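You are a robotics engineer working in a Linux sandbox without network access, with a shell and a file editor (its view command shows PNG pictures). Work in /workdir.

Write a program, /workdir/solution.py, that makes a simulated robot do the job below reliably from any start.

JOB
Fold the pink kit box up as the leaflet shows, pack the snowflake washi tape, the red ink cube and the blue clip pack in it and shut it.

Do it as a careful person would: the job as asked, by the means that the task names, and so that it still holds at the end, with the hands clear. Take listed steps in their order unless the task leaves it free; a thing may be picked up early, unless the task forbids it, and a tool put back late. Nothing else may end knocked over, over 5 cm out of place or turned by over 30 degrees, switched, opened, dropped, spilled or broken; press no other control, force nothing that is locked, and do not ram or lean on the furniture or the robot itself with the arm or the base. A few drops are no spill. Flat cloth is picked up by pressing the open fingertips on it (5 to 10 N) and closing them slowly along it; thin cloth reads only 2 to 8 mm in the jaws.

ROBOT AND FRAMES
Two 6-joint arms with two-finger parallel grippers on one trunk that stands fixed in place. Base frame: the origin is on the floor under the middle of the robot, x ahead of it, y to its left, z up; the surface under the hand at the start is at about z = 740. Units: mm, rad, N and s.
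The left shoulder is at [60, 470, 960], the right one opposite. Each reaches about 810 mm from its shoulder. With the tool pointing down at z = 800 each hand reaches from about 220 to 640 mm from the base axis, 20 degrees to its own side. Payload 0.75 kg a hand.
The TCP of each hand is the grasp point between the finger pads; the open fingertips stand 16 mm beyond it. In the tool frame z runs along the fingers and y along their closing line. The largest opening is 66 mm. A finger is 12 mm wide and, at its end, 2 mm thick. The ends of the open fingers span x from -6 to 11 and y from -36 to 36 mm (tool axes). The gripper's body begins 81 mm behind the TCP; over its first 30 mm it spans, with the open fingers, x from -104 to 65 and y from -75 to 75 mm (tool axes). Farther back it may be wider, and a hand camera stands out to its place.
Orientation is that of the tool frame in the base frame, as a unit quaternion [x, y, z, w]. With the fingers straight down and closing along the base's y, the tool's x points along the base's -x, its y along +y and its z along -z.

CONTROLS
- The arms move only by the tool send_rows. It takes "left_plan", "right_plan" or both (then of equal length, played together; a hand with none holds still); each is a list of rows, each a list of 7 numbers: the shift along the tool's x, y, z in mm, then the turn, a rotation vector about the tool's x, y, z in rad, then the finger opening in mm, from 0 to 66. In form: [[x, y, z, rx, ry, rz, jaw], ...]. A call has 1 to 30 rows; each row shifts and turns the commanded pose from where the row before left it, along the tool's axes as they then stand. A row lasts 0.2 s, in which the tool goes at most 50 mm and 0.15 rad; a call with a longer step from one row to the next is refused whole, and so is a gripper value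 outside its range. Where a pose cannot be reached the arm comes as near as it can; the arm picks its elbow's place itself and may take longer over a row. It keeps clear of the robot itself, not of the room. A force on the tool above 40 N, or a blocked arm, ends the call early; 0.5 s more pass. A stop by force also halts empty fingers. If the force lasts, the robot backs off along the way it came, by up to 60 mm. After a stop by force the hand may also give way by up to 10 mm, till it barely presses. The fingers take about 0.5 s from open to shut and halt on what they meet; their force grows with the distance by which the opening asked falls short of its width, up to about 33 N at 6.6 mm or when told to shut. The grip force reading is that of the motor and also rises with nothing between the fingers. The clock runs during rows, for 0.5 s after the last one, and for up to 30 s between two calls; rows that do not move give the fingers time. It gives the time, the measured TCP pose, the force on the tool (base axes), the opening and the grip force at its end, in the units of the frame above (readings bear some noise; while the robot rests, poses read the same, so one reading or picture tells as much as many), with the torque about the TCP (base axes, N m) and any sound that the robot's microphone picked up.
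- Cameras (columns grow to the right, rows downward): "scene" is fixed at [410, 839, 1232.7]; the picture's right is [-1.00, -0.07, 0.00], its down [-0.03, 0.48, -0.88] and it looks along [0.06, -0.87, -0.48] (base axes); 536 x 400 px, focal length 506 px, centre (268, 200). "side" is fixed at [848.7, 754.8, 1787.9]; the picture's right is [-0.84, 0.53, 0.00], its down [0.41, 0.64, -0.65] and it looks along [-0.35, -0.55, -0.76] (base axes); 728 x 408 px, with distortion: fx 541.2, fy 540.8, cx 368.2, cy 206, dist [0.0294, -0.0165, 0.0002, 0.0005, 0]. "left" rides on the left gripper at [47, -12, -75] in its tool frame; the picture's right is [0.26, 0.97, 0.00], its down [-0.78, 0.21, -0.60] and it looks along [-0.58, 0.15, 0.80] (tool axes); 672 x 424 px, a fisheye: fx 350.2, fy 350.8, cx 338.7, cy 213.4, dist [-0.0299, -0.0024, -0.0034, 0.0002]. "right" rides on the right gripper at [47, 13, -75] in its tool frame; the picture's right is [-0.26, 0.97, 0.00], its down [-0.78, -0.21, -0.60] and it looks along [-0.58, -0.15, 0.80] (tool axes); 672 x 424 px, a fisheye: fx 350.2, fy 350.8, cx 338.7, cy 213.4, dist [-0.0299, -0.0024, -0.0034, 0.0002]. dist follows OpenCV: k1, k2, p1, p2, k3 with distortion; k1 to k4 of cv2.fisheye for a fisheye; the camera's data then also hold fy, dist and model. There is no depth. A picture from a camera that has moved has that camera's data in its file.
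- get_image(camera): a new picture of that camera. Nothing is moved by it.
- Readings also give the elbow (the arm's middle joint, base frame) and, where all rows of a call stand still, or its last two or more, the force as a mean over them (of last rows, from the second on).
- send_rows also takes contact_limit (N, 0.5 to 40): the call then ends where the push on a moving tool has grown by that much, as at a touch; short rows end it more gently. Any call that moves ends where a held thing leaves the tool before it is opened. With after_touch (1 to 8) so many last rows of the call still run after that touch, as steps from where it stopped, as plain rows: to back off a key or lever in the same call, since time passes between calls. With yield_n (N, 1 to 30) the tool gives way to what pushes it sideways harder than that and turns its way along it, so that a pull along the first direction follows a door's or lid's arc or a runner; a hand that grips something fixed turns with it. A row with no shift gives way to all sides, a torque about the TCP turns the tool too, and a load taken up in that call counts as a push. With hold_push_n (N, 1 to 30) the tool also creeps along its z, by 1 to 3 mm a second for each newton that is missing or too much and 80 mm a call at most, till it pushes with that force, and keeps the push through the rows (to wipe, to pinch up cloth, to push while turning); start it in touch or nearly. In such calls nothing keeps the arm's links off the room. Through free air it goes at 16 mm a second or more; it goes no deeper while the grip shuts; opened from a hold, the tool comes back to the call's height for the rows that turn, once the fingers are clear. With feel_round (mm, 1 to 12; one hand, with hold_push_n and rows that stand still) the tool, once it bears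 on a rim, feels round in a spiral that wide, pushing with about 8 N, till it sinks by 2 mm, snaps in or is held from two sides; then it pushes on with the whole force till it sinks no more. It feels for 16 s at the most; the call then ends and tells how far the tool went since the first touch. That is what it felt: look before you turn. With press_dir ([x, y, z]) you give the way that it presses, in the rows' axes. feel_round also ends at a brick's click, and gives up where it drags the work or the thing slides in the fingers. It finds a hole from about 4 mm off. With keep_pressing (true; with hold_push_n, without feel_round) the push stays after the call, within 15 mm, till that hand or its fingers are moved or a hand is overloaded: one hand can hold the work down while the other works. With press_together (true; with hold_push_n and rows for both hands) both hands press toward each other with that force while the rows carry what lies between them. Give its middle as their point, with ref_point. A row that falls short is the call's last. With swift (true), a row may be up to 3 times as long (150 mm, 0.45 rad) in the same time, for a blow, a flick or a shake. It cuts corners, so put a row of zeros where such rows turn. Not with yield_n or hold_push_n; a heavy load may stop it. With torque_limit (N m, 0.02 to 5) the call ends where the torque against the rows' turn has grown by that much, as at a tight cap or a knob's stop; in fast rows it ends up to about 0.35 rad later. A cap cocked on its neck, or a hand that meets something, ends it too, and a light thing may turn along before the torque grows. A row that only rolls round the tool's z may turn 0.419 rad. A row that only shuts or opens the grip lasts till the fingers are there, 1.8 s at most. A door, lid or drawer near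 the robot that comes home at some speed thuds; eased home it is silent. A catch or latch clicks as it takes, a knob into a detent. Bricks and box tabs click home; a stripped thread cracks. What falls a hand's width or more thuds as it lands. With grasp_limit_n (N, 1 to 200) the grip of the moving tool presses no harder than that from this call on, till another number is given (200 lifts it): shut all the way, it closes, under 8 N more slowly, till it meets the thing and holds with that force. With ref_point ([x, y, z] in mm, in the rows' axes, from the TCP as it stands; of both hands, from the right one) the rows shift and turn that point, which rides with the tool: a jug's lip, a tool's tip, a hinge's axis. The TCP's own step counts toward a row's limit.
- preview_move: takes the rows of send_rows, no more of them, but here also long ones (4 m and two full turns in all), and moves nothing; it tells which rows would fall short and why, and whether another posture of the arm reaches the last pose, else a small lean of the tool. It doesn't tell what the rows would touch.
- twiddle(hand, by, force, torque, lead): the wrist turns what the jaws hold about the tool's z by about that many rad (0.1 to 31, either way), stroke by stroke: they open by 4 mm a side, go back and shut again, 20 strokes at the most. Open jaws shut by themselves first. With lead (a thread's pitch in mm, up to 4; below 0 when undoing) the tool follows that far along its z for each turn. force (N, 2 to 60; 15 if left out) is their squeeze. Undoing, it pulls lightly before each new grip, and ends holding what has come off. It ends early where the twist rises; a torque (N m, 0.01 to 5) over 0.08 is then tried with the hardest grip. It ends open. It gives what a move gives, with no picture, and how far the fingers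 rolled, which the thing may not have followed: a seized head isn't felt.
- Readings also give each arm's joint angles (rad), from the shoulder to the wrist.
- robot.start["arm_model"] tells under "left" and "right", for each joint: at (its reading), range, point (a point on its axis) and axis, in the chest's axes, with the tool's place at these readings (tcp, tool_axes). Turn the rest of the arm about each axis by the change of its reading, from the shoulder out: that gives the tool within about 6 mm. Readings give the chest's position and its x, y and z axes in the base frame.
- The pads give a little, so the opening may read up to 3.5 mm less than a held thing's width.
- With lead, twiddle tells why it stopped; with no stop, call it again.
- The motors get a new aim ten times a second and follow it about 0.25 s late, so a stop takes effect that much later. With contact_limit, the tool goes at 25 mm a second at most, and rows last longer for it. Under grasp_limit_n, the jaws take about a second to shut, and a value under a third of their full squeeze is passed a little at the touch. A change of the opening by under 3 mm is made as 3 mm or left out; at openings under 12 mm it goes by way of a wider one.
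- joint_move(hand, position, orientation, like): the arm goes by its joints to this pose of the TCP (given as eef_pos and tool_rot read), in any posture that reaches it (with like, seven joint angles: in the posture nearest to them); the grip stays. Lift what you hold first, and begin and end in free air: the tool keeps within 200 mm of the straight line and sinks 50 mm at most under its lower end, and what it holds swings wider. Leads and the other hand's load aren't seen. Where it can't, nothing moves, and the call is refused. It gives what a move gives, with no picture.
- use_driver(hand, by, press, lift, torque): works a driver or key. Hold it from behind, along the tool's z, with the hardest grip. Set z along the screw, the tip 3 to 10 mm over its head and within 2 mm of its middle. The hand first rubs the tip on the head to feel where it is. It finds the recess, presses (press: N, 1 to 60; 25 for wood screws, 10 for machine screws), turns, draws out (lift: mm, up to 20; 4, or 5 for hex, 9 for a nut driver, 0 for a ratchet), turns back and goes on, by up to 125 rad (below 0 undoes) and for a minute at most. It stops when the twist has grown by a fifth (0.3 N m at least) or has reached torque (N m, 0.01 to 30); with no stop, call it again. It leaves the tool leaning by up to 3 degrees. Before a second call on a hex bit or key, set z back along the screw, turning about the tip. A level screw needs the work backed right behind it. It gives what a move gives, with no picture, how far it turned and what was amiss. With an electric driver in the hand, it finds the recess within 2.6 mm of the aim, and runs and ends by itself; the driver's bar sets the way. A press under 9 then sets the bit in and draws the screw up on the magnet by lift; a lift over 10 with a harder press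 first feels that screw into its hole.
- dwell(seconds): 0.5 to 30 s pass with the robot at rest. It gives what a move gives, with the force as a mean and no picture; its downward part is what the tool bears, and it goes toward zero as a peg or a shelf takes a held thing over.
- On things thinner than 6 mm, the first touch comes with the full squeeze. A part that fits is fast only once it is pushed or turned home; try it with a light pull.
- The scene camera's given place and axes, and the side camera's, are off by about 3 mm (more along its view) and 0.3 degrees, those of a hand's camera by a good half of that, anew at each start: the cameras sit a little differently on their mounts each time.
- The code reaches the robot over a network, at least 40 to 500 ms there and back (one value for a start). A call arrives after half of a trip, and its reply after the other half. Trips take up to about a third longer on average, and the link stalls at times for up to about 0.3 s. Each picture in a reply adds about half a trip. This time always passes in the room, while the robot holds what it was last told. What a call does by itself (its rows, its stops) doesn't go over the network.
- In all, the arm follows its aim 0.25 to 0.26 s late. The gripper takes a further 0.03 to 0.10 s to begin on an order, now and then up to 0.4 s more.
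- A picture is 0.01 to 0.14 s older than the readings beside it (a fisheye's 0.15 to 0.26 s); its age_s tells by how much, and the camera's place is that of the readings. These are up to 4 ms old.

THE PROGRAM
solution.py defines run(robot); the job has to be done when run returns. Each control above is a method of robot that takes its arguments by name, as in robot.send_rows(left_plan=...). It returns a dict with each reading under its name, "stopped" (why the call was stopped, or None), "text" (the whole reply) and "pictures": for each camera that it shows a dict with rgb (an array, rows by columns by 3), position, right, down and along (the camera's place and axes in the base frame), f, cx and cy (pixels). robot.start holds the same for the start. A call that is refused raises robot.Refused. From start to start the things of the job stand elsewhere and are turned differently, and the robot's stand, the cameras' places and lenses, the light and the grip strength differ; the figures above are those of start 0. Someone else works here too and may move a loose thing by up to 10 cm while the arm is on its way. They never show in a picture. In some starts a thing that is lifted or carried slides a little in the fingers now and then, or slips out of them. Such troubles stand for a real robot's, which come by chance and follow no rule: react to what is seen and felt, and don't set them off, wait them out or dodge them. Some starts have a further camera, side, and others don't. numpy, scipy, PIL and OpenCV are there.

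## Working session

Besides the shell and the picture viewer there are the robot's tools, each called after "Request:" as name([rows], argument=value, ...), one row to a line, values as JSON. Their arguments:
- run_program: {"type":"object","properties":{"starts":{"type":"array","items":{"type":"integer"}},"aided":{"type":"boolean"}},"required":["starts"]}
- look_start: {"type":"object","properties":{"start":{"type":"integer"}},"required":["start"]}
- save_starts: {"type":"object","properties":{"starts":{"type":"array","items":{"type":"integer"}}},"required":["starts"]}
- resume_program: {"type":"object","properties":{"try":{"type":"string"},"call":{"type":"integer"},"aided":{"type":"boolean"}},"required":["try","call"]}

Start 0 reads:
t: 0.0
left_eef_pos: [338.8, 101.0, 983.8]
left_tool_rot: [0.001, 1.0, 0.009, -0.006]
left_wrist_force: [-0.1, -0.3, -0.6]
left_wrist_torque: [0.0, 0.0, -0.01]
left_opening: 66.1
left_finger_force: 0.1
left_joint angles: [0.923, 0.387, 0.0, 1.29, 0.0, 1.487, 0.922]
left_elbow: [160.9, 336.0, 1214.9]
right_eef_pos: [313.0, -165.1, 1055.8]
right_tool_rot: [-0.002, 1.0, -0.008, -0.005]
right_wrist_force: [0.1, -0.3, 0.0]
right_wrist_torque: [0.01, 0.01, 0.01]
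right_opening: 66.1
right_finger_force: 0.0
right_joint angles: [0.88, 0.138, 0.0, 1.412, -0.002, 1.613, 0.876]
right_elbow: [124.0, -393.0, 1249.1]
chest position: [0.0, 0.1, 959.8]
chest axes: [[1.0, 0.0004, 0.0], [-0.0004, 1.0, 0.0], [0.0, 0.0, 1.0]]
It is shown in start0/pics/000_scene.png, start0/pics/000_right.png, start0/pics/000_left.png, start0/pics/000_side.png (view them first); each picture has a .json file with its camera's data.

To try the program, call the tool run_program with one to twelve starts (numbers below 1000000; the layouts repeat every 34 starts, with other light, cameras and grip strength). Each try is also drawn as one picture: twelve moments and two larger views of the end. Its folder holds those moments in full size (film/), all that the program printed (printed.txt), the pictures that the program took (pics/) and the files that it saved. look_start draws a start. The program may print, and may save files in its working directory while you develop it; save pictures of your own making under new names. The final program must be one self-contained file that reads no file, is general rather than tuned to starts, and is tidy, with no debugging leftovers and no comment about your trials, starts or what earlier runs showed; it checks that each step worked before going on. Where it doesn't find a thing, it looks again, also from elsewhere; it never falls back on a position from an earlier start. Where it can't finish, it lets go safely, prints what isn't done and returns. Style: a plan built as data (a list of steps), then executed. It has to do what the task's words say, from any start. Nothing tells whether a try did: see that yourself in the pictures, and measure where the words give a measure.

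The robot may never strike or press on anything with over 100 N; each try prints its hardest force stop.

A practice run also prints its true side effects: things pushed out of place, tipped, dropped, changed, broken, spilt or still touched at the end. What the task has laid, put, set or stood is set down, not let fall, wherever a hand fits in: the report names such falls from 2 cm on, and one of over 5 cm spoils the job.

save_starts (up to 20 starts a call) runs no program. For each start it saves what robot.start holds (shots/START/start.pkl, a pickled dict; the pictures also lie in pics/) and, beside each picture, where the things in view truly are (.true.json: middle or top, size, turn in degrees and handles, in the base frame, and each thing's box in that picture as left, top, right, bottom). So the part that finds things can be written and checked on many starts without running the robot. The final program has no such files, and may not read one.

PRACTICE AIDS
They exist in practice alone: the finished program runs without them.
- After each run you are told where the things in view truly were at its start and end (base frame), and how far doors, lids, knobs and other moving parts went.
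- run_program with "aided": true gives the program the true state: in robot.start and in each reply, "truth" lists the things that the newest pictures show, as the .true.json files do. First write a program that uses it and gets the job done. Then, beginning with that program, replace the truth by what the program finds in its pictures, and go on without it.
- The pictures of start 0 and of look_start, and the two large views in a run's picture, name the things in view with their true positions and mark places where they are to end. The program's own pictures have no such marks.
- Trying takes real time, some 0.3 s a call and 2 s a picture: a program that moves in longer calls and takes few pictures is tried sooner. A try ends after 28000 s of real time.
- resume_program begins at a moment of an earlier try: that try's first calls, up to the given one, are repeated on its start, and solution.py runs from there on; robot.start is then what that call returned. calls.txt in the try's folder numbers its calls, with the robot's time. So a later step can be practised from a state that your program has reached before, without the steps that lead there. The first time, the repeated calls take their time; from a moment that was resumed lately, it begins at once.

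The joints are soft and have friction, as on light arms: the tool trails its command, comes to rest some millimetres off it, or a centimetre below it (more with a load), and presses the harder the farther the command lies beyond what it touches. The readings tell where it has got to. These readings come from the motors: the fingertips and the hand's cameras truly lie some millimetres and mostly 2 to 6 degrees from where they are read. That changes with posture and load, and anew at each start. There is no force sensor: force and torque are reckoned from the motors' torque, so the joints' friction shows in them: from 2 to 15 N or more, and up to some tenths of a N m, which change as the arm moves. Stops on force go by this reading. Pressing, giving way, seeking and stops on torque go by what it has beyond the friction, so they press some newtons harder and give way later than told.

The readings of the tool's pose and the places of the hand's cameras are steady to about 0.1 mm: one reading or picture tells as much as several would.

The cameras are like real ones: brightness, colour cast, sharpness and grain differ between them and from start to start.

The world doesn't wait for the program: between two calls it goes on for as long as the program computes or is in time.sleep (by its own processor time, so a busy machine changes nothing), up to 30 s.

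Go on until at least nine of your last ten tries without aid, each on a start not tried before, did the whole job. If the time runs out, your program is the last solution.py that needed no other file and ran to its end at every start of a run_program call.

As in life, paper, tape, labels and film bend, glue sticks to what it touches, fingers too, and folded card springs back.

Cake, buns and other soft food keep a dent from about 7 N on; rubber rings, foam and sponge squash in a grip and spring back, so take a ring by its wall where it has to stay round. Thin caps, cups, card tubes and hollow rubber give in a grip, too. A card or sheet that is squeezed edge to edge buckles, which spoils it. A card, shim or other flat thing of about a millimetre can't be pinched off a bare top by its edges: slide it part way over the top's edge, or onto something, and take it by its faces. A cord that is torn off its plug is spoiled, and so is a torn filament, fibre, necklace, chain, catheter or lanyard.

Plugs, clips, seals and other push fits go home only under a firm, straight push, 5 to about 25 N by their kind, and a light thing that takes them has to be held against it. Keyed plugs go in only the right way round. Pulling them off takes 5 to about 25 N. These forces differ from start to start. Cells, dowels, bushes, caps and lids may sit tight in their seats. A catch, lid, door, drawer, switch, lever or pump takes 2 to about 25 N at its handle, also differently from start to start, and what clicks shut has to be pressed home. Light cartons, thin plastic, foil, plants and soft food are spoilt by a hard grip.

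```bash
cd /workdir; ls -laR . | head -50; nproc; free -g; python3 -c "import cv2, scipy, numpy; print(cv2.__version__, scipy.__version__, numpy.__version__)"; python3 --version; pip list 2>/dev/null
```

```text
.:
total 16
drwxr-xr-x  4 agent agent 4096 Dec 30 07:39 .
drwxr-xr-x 22 root  root  4096 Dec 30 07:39 ..
drwxr-xr-x  2 agent agent 4096 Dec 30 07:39 pics
drwxr-xr-x  3 agent agent 4096 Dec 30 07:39 start0

./pics:
total 8
drwxr-xr-x 2 agent agent 4096 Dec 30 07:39 .
drwxr-xr-x 4 agent agent 4096 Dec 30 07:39 ..

./start0:
total 12
drwxr-xr-x 3 agent agent 4096 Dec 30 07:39 .
drwxr-xr-x 4 agent agent 4096 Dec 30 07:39 ..
drwxr-xr-x 2 agent agent 4096 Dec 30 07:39 pics

./start0/pics:
total 1528
drwxr-xr-x 2 agent agent   4096 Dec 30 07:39 .
drwxr-xr-x 3 agent agent   4096 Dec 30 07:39 ..
-rw-r--r-- 1 agent agent    271 Jan  1  1970 000_left.json
-rw-r--r-- 1 agent agent 439777 Jan  1  1970 000_left.png
-rw-r--r-- 1 agent agent    275 Jan  1  1970 000_right.json
-rw-r--r-- 1 agent agent 339900 Jan  1  1970 000_right.png
-rw-r--r-- 1 agent agent    197 Jan  1  1970 000_scene.json
-rw-r--r-- 1 agent agent 310788 Jan  1  1970 000_scene.png
-rw-r--r-- 1 agent agent    274 Jan  1  1970 000_side.json
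-rw-r--r-- 1 agent agent 445683 Jan  1  1970 000_side.png
2
               total        used        free      shared  buff/cache   available
Mem:               3           0           3           0           0           3
Swap:              0           0           0
4.12.0 1.16.1 2.3.5
Python 3.13.15
```

View /workdir/start0/pics/000_scene.png

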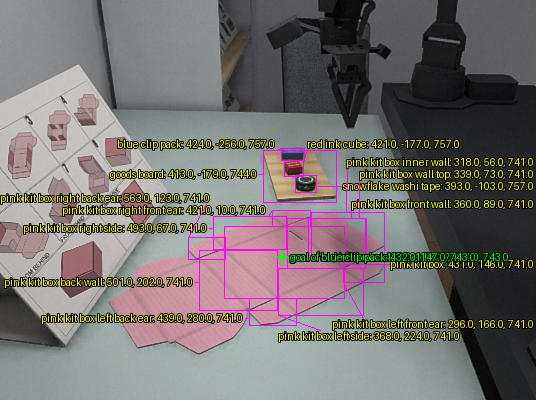

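View /workdir/start0/pics/000_right.png

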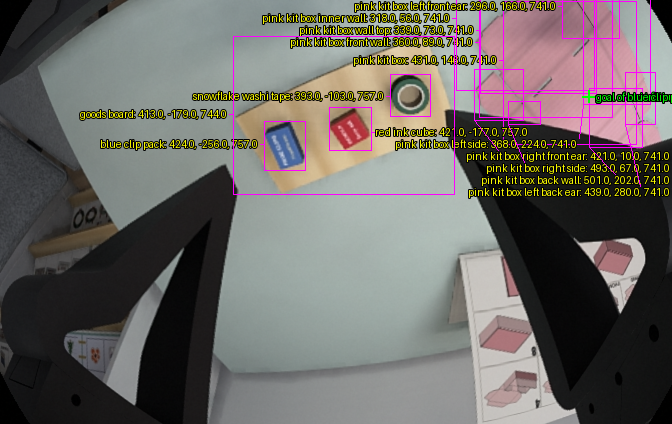

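View /workdir/start0/pics/000_left.png

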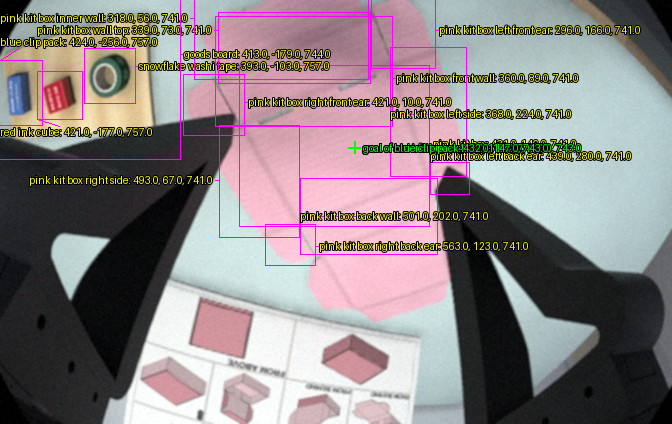

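View /workdir/start0/pics/000_side.png

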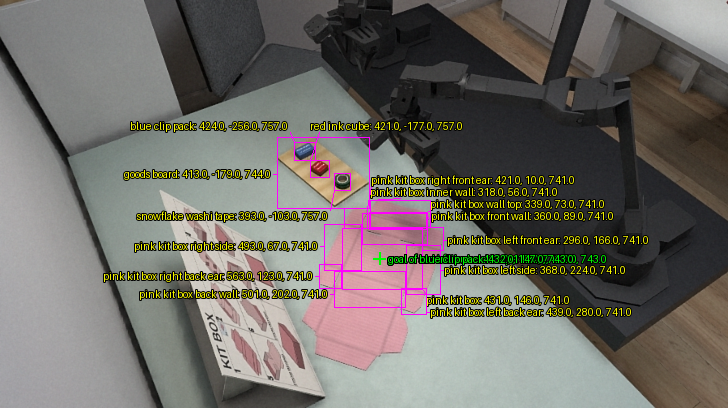

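Request:
save_starts(starts=[0,1,2,3,4,5,6,7,8,9,10,11,12,13,14,15,16,17,18,19])

```text
shots/0: start.pkl, pics/000_scene.true.json, pics/000_right.true.json, pics/000_left.true.json, pics/000_side.true.json
shots/1: start.pkl, pics/000_scene.true.json, pics/000_right.true.json, pics/000_left.true.json, pics/000_side.true.json
shots/2: start.pkl, pics/000_scene.true.json, pics/000_right.true.json, pics/000_left.true.json, pics/000_side.true.json
shots/3: start.pkl, pics/000_scene.true.json, pics/000_right.true.json, pics/000_left.true.json, pics/000_side.true.json
shots/4: start.pkl, pics/000_scene.true.json, pics/000_right.true.json, pics/000_left.true.json, pics/000_side.true.json
shots/5: start.pkl, pics/000_scene.true.json, pics/000_right.true.json, pics/000_left.true.json, pics/000_side.true.json
shots/6: start.pkl, pics/000_scene.true.json, pics/000_right.true.json, pics/000_left.true.json, pics/000_side.true.json
shots/7: start.pkl, pics/000_scene.true.json, pics/000_right.true.json, pics/000_left.true.json, pics/000_side.true.json
shots/8: start.pkl, pics/000_scene.true.json, pics/000_right.true.json, pics/000_left.true.json, pics/000_side.true.json
shots/9: start.pkl, pics/000_scene.true.json, pics/000_right.true.json, pics/000_left.true.json, pics/000_side.true.json
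shots/10: start.pkl, pics/000_scene.true.json, pics/000_right.true.json, pics/000_left.true.json, pics/000_side.true.json
shots/11: start.pkl, pics/000_scene.true.json, pics/000_right.true.json, pics/000_left.true.json, pics/000_side.true.json
shots/12: start.pkl, pics/000_scene.true.json, pics/000_right.true.json, pics/000_left.true.json, pics/000_side.true.json
shots/13: start.pkl, pics/000_scene.true.json, pics/000_right.true.json, pics/000_left.true.json, pics/000_side.true.json
shots/14: start.pkl, pics/000_scene.true.json, pics/000_right.true.json, pics/000_left.true.json, pics/000_side.true.json
shots/15: start.pkl, pics/000_scene.true.json, pics/000_right.true.json, pics/000_left.true.json, pics/000_side.true.json
shots/16: start.pkl, pics/000_scene.true.json, pics/000_right.true.json, pics/000_left.true.json, pics/000_side.true.json
shots/17: start.pkl, pics/000_scene.true.json, pics/000_right.true.json, pics/000_left.true.json, pics/000_side.true.json
shots/18: start.pkl, pics/000_scene.true.json, pics/000_right.true.json, pics/000_left.true.json, pics/000_side.true.json
shots/19: start.pkl, pics/000_scene.true.json, pics/000_right.true.json, pics/000_left.true.json, pics/000_side.true.json
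```

```bash
cd /workdir; cat start0/pics/*.json; ls -R shots | head -40
```

```text
{"position": [292.5, 87.0, 1059.5], "right": [-0.2549, 0.9668, 0.0191], "down": [0.7833, 0.1949, 0.5903], "along": [0.567, 0.1654, -0.807], "f": 350.2, "cx": 338.7, "cy": 213.4, "fy": 350.8, "dist": [-0.0299, -0.0024, -0.0034, 0.0002], "model": "fisheye", "age_s": 0.173}{"position": [266.0, -150.9, 1131.9], "right": [0.2522, 0.9675, -0.018], "down": [0.7828, -0.1931, 0.5915], "along": [0.5688, -0.1633, -0.806], "f": 350.2, "cx": 338.7, "cy": 213.4, "fy": 350.8, "dist": [-0.0299, -0.0024, -0.0034, 0.0002], "model": "fisheye", "age_s": 0.179}{"position": [410.0, 839.0, 1232.7], "right": [-0.9978, -0.0666, 0.0], "down": [-0.0322, 0.4827, -0.8752], "along": [0.0583, -0.8732, -0.4838], "f": 505.5, "cx": 268.0, "cy": 200.0, "age_s": 0.088}{"position": [848.7, 754.8, 1787.9], "right": [-0.8449, 0.5349, 0.0], "down": [0.4056, 0.6407, -0.6519], "along": [-0.3487, -0.5508, -0.7583], "f": 541.2, "cx": 368.2, "cy": 206.0, "fy": 540.8, "dist": [0.0294, -0.0165, 0.0002, 0.0005, 0], "model": "radial", "age_s": 0.096}shots:
0
1
10
11
12
13
14
15
16
17
18
19
2
3
4
5
6
7
8
9

shots/0:
pics
start.pkl

shots/0/pics:
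000_left.json
000_left.png
000_left.true.json
000_right.json
000_right.png
000_right.true.json
000_scene.json
000_scene.png
000_scene.true.json
000_side.json
000_side.png
000_side.true.json
```

```bash
cd /workdir; cat shots/0/pics/000_side.true.json; echo; python3 -c "
import pickle
d=pickle.load(open('shots/0/start.pkl','rb'))
for k,v in d.items():
    if k=='pictures':
        for c,p in v.items(): print(c,{kk:(vv if kk!='rgb' else vv.shape) for kk,vv in p.items()})
    else: print(k,':',v)
"; ls shots/*/pics/*side.png
```

```text
{"time_s": 0.0, "things": [{"name": "pink kit box", "centre": [431.0, 146.0, 741.0], "size": [153.0, 133.0, 3.0], "yaw": -51.0, "tilt": 0, "foot_top_z": [740.0, 743.0], "box": [342, 228, 422, 289]}, {"name": "snowflake washi tape", "centre": [393.0, -103.0, 757.0], "size": [42.0, 42.0, 19.0], "yaw": 31.0, "tilt": 0, "foot_top_z": [748.0, 767.0], "box": [334, 173, 350, 190]}, {"name": "pink kit box inside", "top": [432.0, 147.0, 743.0], "size": [126.0, 96.0], "yaw": -51.0}, {"name": "red ink cube", "centre": [421.0, -177.0, 757.0], "size": [34.0, 34.0, 19.0], "yaw": -161.0, "tilt": 0, "foot_top_z": [748.0, 767.0], "box": [310, 160, 329, 177]}, {"name": "blue clip pack", "centre": [424.0, -256.0, 757.0], "size": [50.0, 30.0, 19.0], "yaw": -175.0, "tilt": 0, "foot_top_z": [748.0, 767.0], "box": [294, 142, 315, 160]}, {"name": "pink kit box front wall", "centre": [360.0, 89.0, 741.0], "moves": "turns", "axis": [-0.62, 0.78, 0.0], "pivot": [379.0, 104.0, 741.0], "now": -0.0, "shut_open": [90.0, 0.0], "box": [362, 213, 427, 244]}, {"name": "pink kit box wall top", "centre": [339.0, 73.0, 741.0], "moves": "turns", "axis": [-0.62, 0.78, 0.0], "pivot": [342.0, 75.0, 741.0], "now": -0.0, "shut_open": [90.0, 0.0], "box": [369, 212, 426, 229]}, {"name":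 "pink kit box inner wall", "centre": [318.0, 56.0, 741.0], "handles": [[307.0, 47.0, 741.0]], "moves": "turns", "axis": [-0.62, 0.78, 0.0], "pivot": [337.0, 71.0, 741.0], "now": 0.0, "shut_open": [90.0, 0.0], "box": [370, 200, 430, 227]}, {"name": "pink kit box left front ear", "centre": [296.0, 166.0, 741.0], "handles": [[284.0, 145.0, 741.0]], "moves": "turns", "axis": [-0.62, 0.78, 0.0], "pivot": [319.0, 185.0, 741.0], "now": -0.0, "shut_open": [90.0, 0.0], "box": [422, 227, 443, 250]}, {"name": "pink kit box left side", "centre": [368.0, 224.0, 741.0], "moves": "turns", "axis": [0.78, 0.62, 0.0], "pivot": [383.0, 205.0, 741.0], "now": -0.0, "shut_open": [90.0, 0.0], "box": [406, 245, 440, 294]}, {"name": "pink kit box right front ear", "centre": [421.0, 10.0, 741.0], "handles": [[400.0, -1.0, 741.0]], "moves": "turns", "axis": [-0.62, 0.78, 0.0], "pivot": [444.0, 27.0, 741.0], "now": -0.0, "shut_open": [90.0, 0.0], "box": [344, 208, 367, 228]}, {"name": "pink kit box right side", "centre": [493.0, 67.0, 741.0], "moves": "turns", "axis": [-0.78, -0.62, 0.0], "pivot": [478.0, 86.0, 741.0], "now": -0.0, "shut_open": [90.0, 0.0], "box": [324, 224, 361, 270]}, {"name": "pink kit box back wall", "centre": [501.0, 202.0, 741.0], "moves": "turns", "axis": [0.62, -0.78, 0.0], "pivot": [483.0, 187.0, 741.0], "now": -0.0, "shut_open": [90.0, 0.0], "box": [334, 271, 405, 307]}, {"name": "pink kit box left back ear", "centre": [439.0, 280.0, 741.0], "handles": [[460.0, 285.0, 741.0]], "moves": "turns", "axis": [0.62, -0.78, 0.0], "pivot": [417.0, 264.0, 741.0], "now": 0.0, "shut_open": [90.0, 0.0], "box": [401, 288, 426, 314]}, {"name": "goods board", "centre": [413.0, -179.0, 744.0], "size": [120.0, 240.0, 8.0], "yaw": -169.0, "tilt": 0, "foot_top_z": [740.0, 748.0], "box": [277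, 137, 369, 208]}, {"name": "pink kit box right back ear", "centre": [563.0, 123.0, 741.0], "handles": [[576.0, 139.0, 741.0]], "moves": "turns", "axis": [0.62, -0.78, 0.0], "pivot": [543.0, 106.0, 741.0], "now": 0.0, "shut_open": [90.0, 0.0], "box": [319, 264, 341, 288]}]}
stopped : None
text : t: 0.0
left_eef_pos: [338.8, 101.0, 983.8]
left_tool_rot: [0.001, 1.0, 0.009, -0.006]
left_wrist_force: [-0.1, -0.3, -0.6]
left_wrist_torque: [0.0, 0.0, -0.01]
left_opening: 66.1
left_finger_force: 0.1
left_joint angles: [0.923, 0.387, 0.0, 1.29, 0.0, 1.487, 0.922]
left_elbow: [160.9, 336.0, 1214.9]
right_eef_pos: [313.0, -165.1, 1055.8]
right_tool_rot: [-0.002, 1.0, -0.008, -0.005]
right_wrist_force: [0.1, -0.3, 0.0]
right_wrist_torque: [0.01, 0.01, 0.01]
right_opening: 66.1
right_finger_force: 0.0
right_joint angles: [0.88, 0.138, 0.0, 1.412, -0.002, 1.613, 0.876]
right_elbow: [124.0, -393.0, 1249.1]
chest position: [0.0, 0.1, 959.8]
chest axes: [[1.0, 0.0004, 0.0], [-0.0004, 1.0, 0.0], [0.0, 0.0, 1.0]]
t : 0.0
left_eef_pos : [338.8, 101.0, 983.8]
left_tool_rot : [0.001, 1.0, 0.009, -0.006]
left_wrist_force : [-0.1, -0.3, -0.6]
left_wrist_torque : [0.0, 0.0, -0.01]
left_opening : 66.1
left_finger_force : 0.1
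left_joint angles : [0.923, 0.387, 0.0, 1.29, 0.0, 1.487, 0.922]
left_elbow : [160.9, 336.0, 1214.9]
right_eef_pos : [313.0, -165.1, 1055.8]
right_tool_rot : [-0.002, 1.0, -0.008, -0.005]
right_wrist_force : [0.1, -0.3, 0.0]
right_wrist_torque : [0.01, 0.01, 0.01]
right_opening : 66.1
right_finger_force : 0.0
right_joint angles : [0.88, 0.138, 0.0, 1.412, -0.002, 1.613, 0.876]
right_elbow : [124.0, -393.0, 1249.1]
chest position : [0.0, 0.1, 959.8]
chest axes : [[1.0, 0.0004, 0.0], [-0.0004, 1.0, 0.0], [0.0, 0.0, 1.0]]
scene {'position': array([ 410. ,  839. , 1232.7]), 'right': array([-0.9978, -0.0666,  0.    ]), 'down': array([-0.0322,  0.4827, -0.8752]), 'along': array([ 0.0583, -0.8732, -0.4838]), 'f': 505.5, 'cx': 268.0, 'cy': 200.0, 'age_s': 0.088, 'rgb': (400, 536, 3)}
right {'position': array([ 266. , -150.9, 1131.9]), 'right': array([ 0.2522,  0.9675, -0.018 ]), 'down': array([ 0.7828, -0.1931,  0.5915]), 'along': array([ 0.5688, -0.1633, -0.806 ]), 'f': 350.2, 'cx': 338.7, 'cy': 213.4, 'fy': 350.8, 'dist': array([-0.0299, -0.0024, -0.0034,  0.0002]), 'model': 'fisheye', 'age_s': 0.179, 'rgb': (424, 672, 3)}
left {'position': array([ 292.5,   87. , 1059.5]), 'right': array([-0.2549,  0.9668,  0.0191]), 'down': array([0.7833, 0.1949, 0.5903]), 'along': array([ 0.567 ,  0.1654, -0.807 ]), 'f': 350.2, 'cx': 338.7, 'cy': 213.4, 'fy': 350.8, 'dist': array([-0.0299, -0.0024, -0.0034,  0.0002]), 'model': 'fisheye', 'age_s': 0.173, 'rgb': (424, 672, 3)}
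side {'position': array([ 848.7,  754.8, 1787.9]), 'right': array([-0.8449,  0.5349,  0.    ]), 'down': array([ 0.4056,  0.6407, -0.6519]), 'along': array([-0.3487, -0.5508, -0.7583]), 'f': 541.2, 'cx': 368.2, 'cy': 206.0, 'fy': 540.8, 'dist': array([ 0.0294, -0.0165,  0.0002,  0.0005,  0.    ]), 'model': 'radial', 'age_s': 0.096, 'rgb': (408, 728, 3)}
arm_model : {'left': {'at': [0.9238, 0.38764, 0.00017, 1.2891, 0.00052, 1.48615, 0.92101], 'range': [[-3.05433, 3.05433], [-1.81514, 1.22173], [0.0, 0.0], [0.03491, 3.10669], [-3.05433, 3.05433], [-1.8326, 2.19911], [-3.05433, 3.05433]], 'point': [[60.0, 470.0, -48.0], [60.0, 470.0, 0.0], [60.0, 470.0, 0.0], [161.6, 335.5, 255.2], [281.5, 176.8, 234.1], [341.4, 97.5, 223.5], [340.1, 99.2, 118.8]], 'axis': [[0.0, 0.0, -1.0], [0.7979, 0.6028, 0.0], [0.0, 0.0, 0.0], [0.7979, 0.6028, 0.0], [-0.5995, 0.7934, 0.1057], [0.7978, 0.6029, -0.0006], [0.0133, -0.0166, 0.9998]], 'slides': [False, False, False, False, False, False, False], 'tcp': [338.9, 100.8, 23.8], 'tool_axes': [[-0.9999, 0.0017, 0.0125], [0.0019, 0.9999, 0.0166], [-0.0125, 0.0166, -0.9998]]}, 'right': {'at': [0.87912, 0.13718, 0.0, 1.41162, -0.00122, 1.61199, 0.87563], 'range': [[-3.05433, 3.05433], [-1.81514, 1.22173], [0.0, 0.0], [0.03491, 3.10669], [-3.05433, 3.05433], [-1.8326, 2.19911], [-3.05433, 3.05433]], 'point': [[60.0, -470.0, -48.1], [60.0, -470.0, 0.0], [60.0, -470.0, 0.0], [123.8, -393.0, 289.0], [251.3, -239.0, 293.4], [315.1, -162.0, 295.6], [313.9, -163.6, 190.9]], 'axis': [[0.0, 0.0, 1.0], [-0.7702, 0.6379, 0.0], [0.0, 0.0, 0.0], [-0.7702, 0.6379, 0.0], [0.6377, 0.77, 0.0219], [-0.7701, 0.6379, -0.0013], [-0.0113, -0.0157, -0.9998]], 'slides': [False, False, False, False, False, False, False], 'tcp': [312.9, -165.1, 95.9], 'tool_axes': [[-0.9999, -0.0026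, 0.0105], [-0.0027, 0.9999, -0.0156], [-0.0105, -0.0157, -0.9998]]}}
shots/0/pics/000_side.png
shots/1/pics/000_side.png
shots/10/pics/000_side.png
shots/11/pics/000_side.png
shots/12/pics/000_side.png
shots/13/pics/000_side.png
shots/14/pics/000_side.png
shots/15/pics/000_side.png
shots/16/pics/000_side.png
shots/17/pics/000_side.png
shots/18/pics/000_side.png
shots/19/pics/000_side.png
shots/2/pics/000_side.png
shots/3/pics/000_side.png
shots/4/pics/000_side.png
shots/5/pics/000_side.png
shots/6/pics/000_side.png
shots/7/pics/000_side.png
shots/8/pics/000_side.png
shots/9/pics/000_side.png
```

```bash
cd /workdir; mkdir -p v; python3 -c "
from PIL import Image
for c in ['scene','side']:
    im=Image.open(f'shots/0/pics/000_{c}.png'); im.resize((im.width*2,im.height*2),Image.LANCZOS).save(f'v/{c}0.png')
"
```

```text
(no output)
```

View /workdir/v/scene0.png

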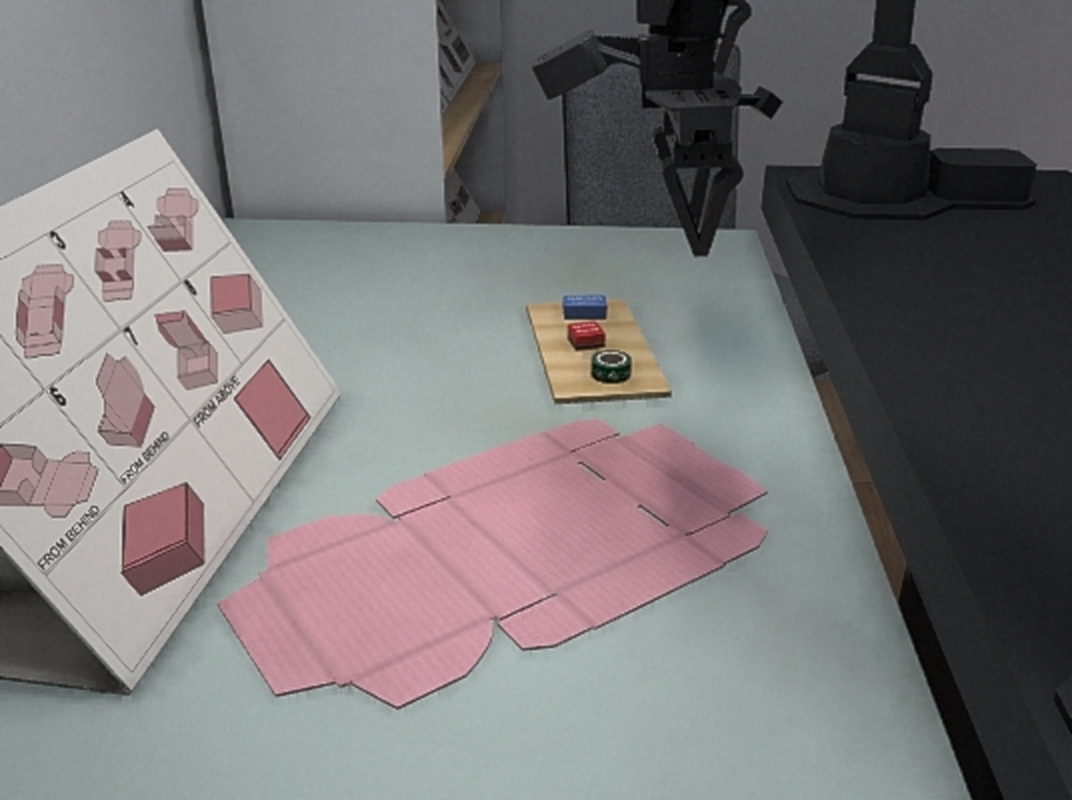

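View /workdir/v/side0.png

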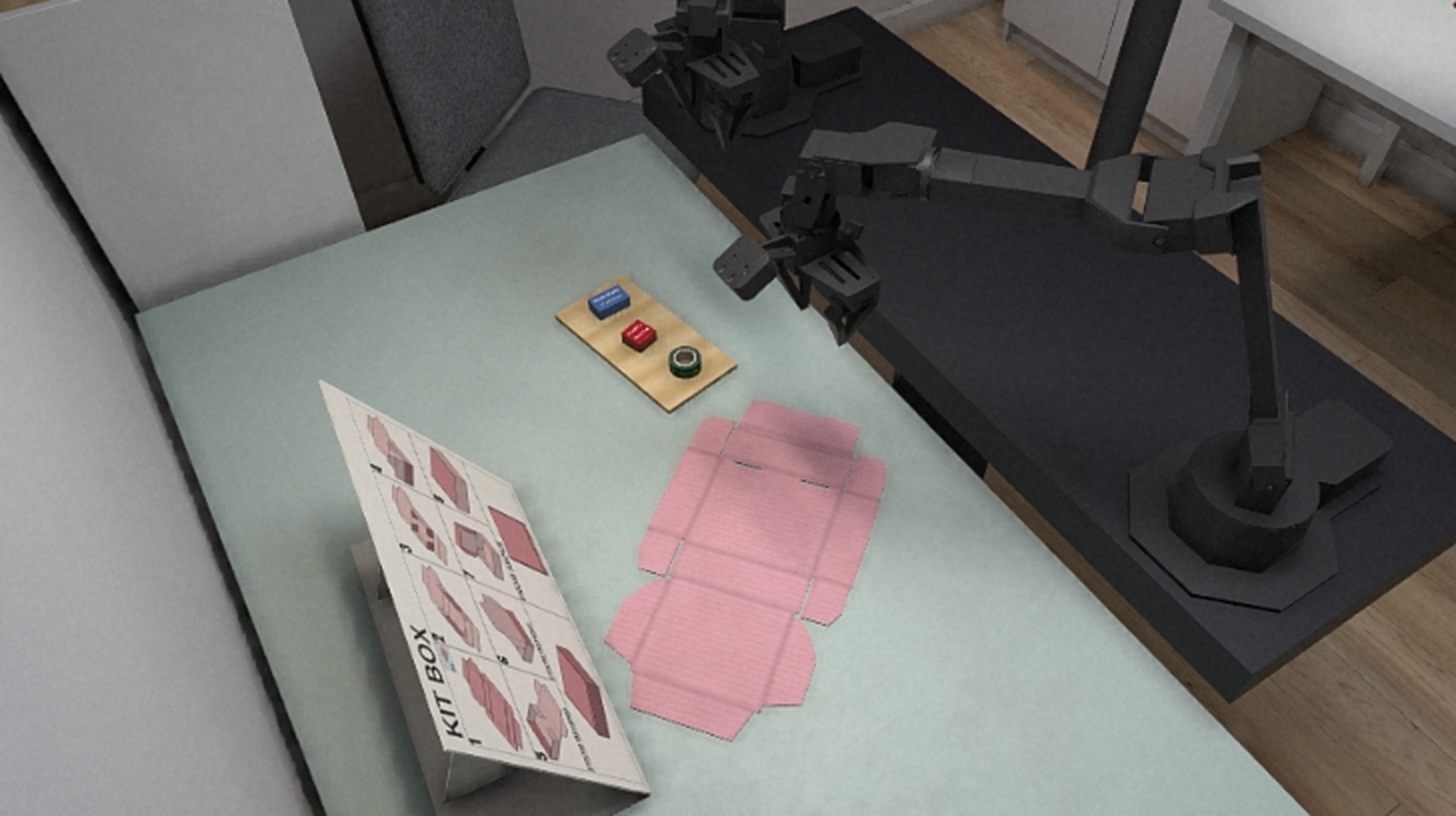

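```bash
cd /workdir; python3 -c "
from PIL import Image
for k,rng in enumerate([range(0,9),range(9,18)]):
    W=Image.new('RGB',(600*3,340*3))
    for i,s in enumerate(rng):
        im=Image.open(f'shots/{s}/pics/000_side.png'); W.paste(im.resize((600,340)),((i%3)*600,(i//3)*340))
    W.save(f'v/sides{k}.png')
"
python3 - <<'E'
import json,glob,pickle
for s in range(20):
    th={}
    for f in glob.glob(f'/workdir/shots/{s}/pics/*.true.json'):
        for t in json.load(open(f))['things']: th[t['name']]=t
    d=pickle.load(open(f'/workdir/shots/{s}/start.pkl','rb'))
    print(s,d['chest position'],d['left_eef_pos'],d['right_eef_pos'], d['pictures']['scene']['position'], d['pictures']['side']['position'])
    for n,t in th.items():
        if 'moves' not in t: print('    ',n,t.get('centre',t.get('top')),t.get('size'),t.get('yaw'))
E
```

```text
0 [0.0, 0.1, 959.8] [338.8, 101.0, 983.8] [313.0, -165.1, 1055.8] [ 410.   839.  1232.7] [ 848.7  754.8 1787.9]
     pink kit box [431.0, 146.0, 741.0] [153.0, 133.0, 3.0] -51.0
     snowflake washi tape [393.0, -103.0, 757.0] [42.0, 42.0, 19.0] 31.0
     pink kit box inside [432.0, 147.0, 743.0] [126.0, 96.0] -51.0
     red ink cube [421.0, -177.0, 757.0] [34.0, 34.0, 19.0] -161.0
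     blue clip pack [424.0, -256.0, 757.0] [50.0, 30.0, 19.0] -175.0
     goods board [413.0, -179.0, 744.0] [120.0, 240.0, 8.0] -169.0
1 [0.1, -0.1, 960.0] [287.0, -19.8, 973.7] [403.4, -398.4, 1059.0] [ 158.2  735.5 1214.8] [ 799.2  257.  1602.5]
     pink kit box [335.0, 33.0, 741.0] [153.0, 133.0, 3.0] -111.0
     snowflake washi tape [296.0, -212.0, 757.0] [42.0, 42.0, 19.0] 57.0
     pink kit box inside [337.0, 32.0, 743.0] [126.0, 96.0] -111.0
     red ink cube [353.0, -267.0, 757.0] [34.0, 34.0, 19.0] -135.0
     blue clip pack [390.0, -336.0, 757.0] [50.0, 30.0, 19.0] -149.0
2 [-0.0, 0.1, 960.0] [330.9, 124.7, 1045.1] [401.4, -257.1, 998.5] [  56.4  759.8 1215.4] [ 656.3 1024.4 1535.8]
     pink kit box [395.0, 121.0, 741.0] [153.0, 133.0, 3.0] -87.0
     snowflake washi tape [323.0, -212.0, 757.0] [42.0, 42.0, 19.0] -170.0
     pink kit box inside [397.0, 121.0, 743.0] [126.0, 96.0] -87.0
     red ink cube [324.0, -133.0, 757.0] [34.0, 34.0, 19.0] -2.0
     blue clip pack [349.0, -58.0, 757.0] [50.0, 30.0, 19.0] -16.0
     goods board [332.0, -134.0, 744.0] [120.0, 240.0, 8.0] -10.0
3 [0.2, 0.0, 960.1] [324.8, 139.6, 1012.4] [328.8, -127.4, 980.5] [ 145.9 1012.9 1078.6] [ 741.9 -468.6 1379.5]
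     pink kit box [454.0, 199.0, 741.0] [153.0, 133.0, 3.0] 15.0
     snowflake washi tape [286.0, -100.0, 757.0] [42.0, 42.0, 19.0] 105.0
     pink kit box inside [453.0, 200.0, 743.0] [126.0, 96.0] 15.0
     red ink cube [365.0, -94.0, 757.0] [34.0, 34.0, 19.0] -87.0
     blue clip pack [442.0, -113.0, 757.0] [50.0, 30.0, 19.0] -101.0
     goods board [364.0, -102.0, 744.0] [120.0, 240.0, 8.0] -95.0
4 [0.1, -0.1, 960.1] [277.3, 82.3, 1074.6] [417.4, -285.7, 1026.7] [  48.9 -725.8 1238.3] [ 564.4  806.9 1833.4]
     pink kit box [379.0, 106.0, 741.0] [153.0, 133.0, 3.0] -43.0
     snowflake washi tape [349.0, -119.0, 757.0] [42.0, 42.0, 19.0] 9.0
     pink kit box inside [380.0, 107.0, 743.0] [126.0, 96.0] -43.0
     red ink cube [347.0, -198.0, 757.0] [34.0, 34.0, 19.0] 177.0
     blue clip pack [321.0, -273.0, 757.0] [50.0, 30.0, 19.0] 163.0
     goods board [339.0, -197.0, 744.0] [120.0, 240.0, 8.0] 169.0
5 [0.0, 0.1, 959.8] [350.2, 38.4, 972.3] [395.2, -335.4, 976.2] [ 201.6  888.8 1110.1] [-123.9 -385.9 1589.6]
     pink kit box [327.0, 109.0, 741.0] [153.0, 133.0, 3.0] -48.0
     snowflake washi tape [316.0, -289.0, 757.0] [42.0, 42.0, 19.0] -150.0
     pink kit box inside [328.0, 110.0, 743.0] [126.0, 96.0] -48.0
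     red ink cube [289.0, -215.0, 757.0] [34.0, 34.0, 19.0] 18.0
     blue clip pack [287.0, -136.0, 757.0] [50.0, 30.0, 19.0] 4.0
     goods board [297.0, -213.0, 744.0] [120.0, 240.0, 8.0] 10.0
6 [-0.1, -0.0, 960.1] [279.2, 76.5, 1068.1] [434.6, -339.3, 1059.1] [ 187.3  808.8 1227.6] [  20.6 -420.4 1604.7]
     pink kit box [466.0, 82.0, 741.0] [153.0, 133.0, 3.0] -33.0
     snowflake washi tape [387.0, -174.0, 757.0] [42.0, 42.0, 19.0] -14.0
     pink kit box inside [467.0, 84.0, 743.0] [126.0, 96.0] -33.0
     red ink cube [353.0, -246.0, 757.0] [34.0, 34.0, 19.0] 154.0
     blue clip pack [299.0, -304.0, 757.0] [50.0, 30.0, 19.0] 140.0
     goods board [347.0, -242.0, 744.0] [120.0, 240.0, 8.0] 146.0
7 [-0.0, 0.0, 960.0] [327.2, 133.7, 998.5] [354.9, -219.4, 970.6] [ 203.5 -749.2 1144.1] [ -43.6 -587.7 1832.3]
     pink kit box [376.0, 136.0, 741.0] [153.0, 133.0, 3.0] -69.0
     snowflake washi tape [422.0, -199.0, 757.0] [42.0, 42.0, 19.0] -147.0
     pink kit box inside [378.0, 136.0, 743.0] [126.0, 96.0] -69.0
     red ink cube [392.0, -126.0, 757.0] [34.0, 34.0, 19.0] 21.0
     blue clip pack [386.0, -48.0, 757.0] [50.0, 30.0, 19.0] 7.0
     goods board [399.0, -125.0, 744.0] [120.0, 240.0, 8.0] 13.0
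8 [-0.0, -0.1, 960.0] [331.5, 123.8, 1028.4] [326.4, -134.0, 1008.4] [ 159.1  901.1 1135.8] [-121.9 -295.  1420.4]
     pink kit box [445.0, 199.0, 741.0] [153.0, 133.0, 3.0] 0.0
     snowflake washi tape [363.0, -59.0, 757.0] [42.0, 42.0, 19.0] 48.0
     pink kit box inside [445.0, 201.0, 743.0] [126.0, 96.0] 0.0
     red ink cube [411.0, -122.0, 757.0] [34.0, 34.0, 19.0] -144.0
     blue clip pack [437.0, -197.0, 757.0] [50.0, 30.0, 19.0] -158.0
     goods board [404.0, -126.0, 744.0] [120.0, 240.0, 8.0] -152.0
9 [0.1, 0.0, 960.0] [411.9, 244.3, 969.4] [279.4, -71.0, 1032.6] [ -24.6  871.5 1232.8] [-130.3 1024.5 2207.1]
     pink kit box [387.0, 214.0, 741.0] [153.0, 133.0, 3.0] -103.0
     snowflake washi tape [306.0, -140.0, 757.0] [42.0, 42.0, 19.0] 156.0
     pink kit box inside [388.0, 214.0, 743.0] [126.0, 96.0] -103.0
     red ink cube [351.0, -75.0, 757.0] [34.0, 34.0, 19.0] -36.0
     blue clip pack [414.0, -27.0, 757.0] [50.0, 30.0, 19.0] -50.0
10 [-0.1, 0.0, 960.0] [273.4, 96.8, 1068.0] [391.6, -140.6, 974.3] [ 192.6 -718.3 1226. ] [ -28.5  992.7 1529.8]
     pink kit box [389.0, 211.0, 741.0] [153.0, 133.0, 3.0] -100.0
     snowflake washi tape [359.0, -75.0, 757.0] [42.0, 42.0, 19.0] 36.0
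     pink kit box inside [390.0, 211.0, 743.0] [126.0, 96.0] -100.0
     red ink cube [393.0, -147.0, 757.0] [34.0, 34.0, 19.0] -156.0
     blue clip pack [403.0, -225.0, 757.0] [50.0, 30.0, 19.0] -170.0
     goods board [385.0, -149.0, 744.0] [120.0, 240.0, 8.0] -164.0
11 [0.0, -0.0, 959.9] [320.7, 151.4, 1061.8] [396.1, -127.1, 969.8] [ 252.9 -719.4 1251.4] [ 311.9  729.  1464.5]
     pink kit box [384.0, 164.0, 741.0] [153.0, 133.0, 3.0] -56.0
     snowflake washi tape [371.0, -228.0, 757.0] [42.0, 42.0, 19.0] -163.0
     pink kit box inside [386.0, 165.0, 743.0] [126.0, 96.0] -56.0
     red ink cube [362.0, -150.0, 757.0] [34.0, 34.0, 19.0] 5.0
     blue clip pack [378.0, -73.0, 757.0] [50.0, 30.0, 19.0] -9.0
     goods board [370.0, -150.0, 744.0] [120.0, 240.0, 8.0] -3.0
12 [0.0, 0.1, 959.9] [326.6, 136.5, 1022.9] [318.2, -154.3, 1037.1] [ 130.7 -697.9 1087.1] [  85.6  690.3 1446. ]
     pink kit box [406.0, 151.0, 741.0] [153.0, 133.0, 3.0] -40.0
     snowflake washi tape [481.0, -84.0, 757.0] [42.0, 42.0, 19.0] -29.0
     pink kit box inside [407.0, 152.0, 743.0] [126.0, 96.0] -40.0
     red ink cube [430.0, -144.0, 757.0] [34.0, 34.0, 19.0] 139.0
     blue clip pack [363.0, -186.0, 757.0] [50.0, 30.0, 19.0] 125.0
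     goods board [425.0, -138.0, 744.0] [120.0, 240.0, 8.0] 131.0
13 [0.2, -0.1, 959.9] [369.0, 195.4, 1004.1] [273.1, -95.5, 1071.1] [ 272.2 -756.  1107.7] [ 407.4 -410.2 1663.1]
     pink kit box [465.0, 305.0, 741.0] [153.0, 133.0, 3.0] 142.0
     snowflake washi tape [423.0, -176.0, 757.0] [42.0, 42.0, 19.0] -167.0
     pink kit box inside [464.0, 304.0, 743.0] [126.0, 96.0] 142.0
     red ink cube [420.0, -97.0, 757.0] [34.0, 34.0, 19.0] 1.0
     blue clip pack [441.0, -21.0, 757.0] [50.0, 30.0, 19.0] -13.0
     goods board [428.0, -97.0, 744.0] [120.0, 240.0, 8.0] -7.0
14 [-0.0, 0.0, 960.1] [319.8, 152.3, 1032.2] [262.7, -121.5, 1072.3] [ -61.1 1258.  1249. ] [ 720.8 -410.4 1445.6]
     pink kit box [406.0, 180.0, 741.0] [153.0, 133.0, 3.0] -28.0
     snowflake washi tape [451.0, -68.0, 757.0] [42.0, 42.0, 19.0] -65.0
     pink kit box inside [406.0, 181.0, 743.0] [126.0, 96.0] -28.0
     red ink cube [374.0, -88.0, 757.0] [34.0, 34.0, 19.0] 103.0
     blue clip pack [296.0, -82.0, 757.0] [50.0, 30.0, 19.0] 89.0
     goods board [374.0, -80.0, 744.0] [120.0, 240.0, 8.0] 95.0
15 [0.0, 0.2, 959.9] [359.0, 213.9, 1062.6] [339.9, -90.7, 974.2] [ 220.1 1029.4 1147. ] [-570.7 1791.7 1950.1]
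     pink kit box [510.0, 273.0, 741.0] [153.0, 133.0, 3.0] -18.0
     snowflake washi tape [485.0, -106.0, 757.0] [42.0, 42.0, 19.0] -44.0
     pink kit box inside [511.0, 274.0, 743.0] [126.0, 96.0] -18.0
     red ink cube [420.0, -151.0, 757.0] [34.0, 34.0, 19.0] 124.0
     blue clip pack [345.0, -174.0, 757.0] [50.0, 30.0, 19.0] 110.0
     goods board [417.0, -144.0, 744.0] [120.0, 240.0, 8.0] 116.0
16 [-0.0, -0.1, 960.0] [333.2, 252.0, 1053.1] [284.3, -44.6, 1036.2] [ 180.8 -644.6 1225.4] [ 243.4  852.3 1393.9]
     pink kit box [392.0, 213.0, 741.0] [153.0, 133.0, 3.0] -63.0
     snowflake washi tape [287.0, -100.0, 757.0] [42.0, 42.0, 19.0] 107.0
     pink kit box inside [394.0, 214.0, 743.0] [126.0, 96.0] -63.0
     red ink cube [366.0, -90.0, 757.0] [34.0, 34.0, 19.0] -85.0
     blue clip pack [443.0, -106.0, 757.0] [50.0, 30.0, 19.0] -99.0
     goods board [365.0, -98.0, 744.0] [120.0, 240.0, 8.0] -93.0
17 [-0.0, -0.0, 960.1] [364.3, 287.5, 1024.6] [280.0, -65.3, 945.3] [ 152.3  920.1 1058.6] [  73.  1346.6 1886.9]
     pink kit box [330.0, 228.0, 741.0] [153.0, 133.0, 3.0] -70.0
     snowflake washi tape [356.0, -4.0, 757.0] [42.0, 42.0, 19.0] 12.0
     pink kit box inside [332.0, 229.0, 743.0] [126.0, 96.0] -70.0
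     red ink cube [358.0, -83.0, 757.0] [34.0, 34.0, 19.0] -180.0
     blue clip pack [336.0, -159.0, 757.0] [50.0, 30.0, 19.0] 166.0
     goods board [350.0, -82.0, 744.0] [120.0, 240.0, 8.0] 172.0
18 [-0.1, 0.1, 960.0] [349.9, 229.3, 998.5] [347.2, -55.5, 996.2] [ 192.5  940.6 1198.5] [-126.1 1414.5 1773.4]
     pink kit box [441.0, 252.0, 741.0] [153.0, 133.0, 3.0] -63.0
     snowflake washi tape [460.0, -158.0, 757.0] [42.0, 42.0, 19.0] -98.0
     pink kit box inside [442.0, 252.0, 743.0] [126.0, 96.0] -63.0
     red ink cube [385.0, -133.0, 757.0] [34.0, 34.0, 19.0] 70.0
     blue clip pack [322.0, -85.0, 757.0] [50.0, 30.0, 19.0] 56.0
     goods board [389.0, -126.0, 744.0] [120.0, 240.0, 8.0] 62.0
19 [0.0, -0.2, 960.0] [367.2, 269.4, 1043.6] [282.1, -60.7, 1073.4] [ 236.3  981.6 1247.5] [ 250.7 1612.3 1682.3]
     pink kit box [411.0, 219.0, 741.0] [153.0, 133.0, 3.0] 7.0
     snowflake washi tape [485.0, -61.0, 757.0] [42.0, 42.0, 19.0] -85.0
     pink kit box inside [410.0, 220.0, 743.0] [126.0, 96.0] 7.0
     red ink cube [407.0, -53.0, 757.0] [34.0, 34.0, 19.0] 83.0
     blue clip pack [335.0, -21.0, 757.0] [50.0, 30.0, 19.0] 69.0
```

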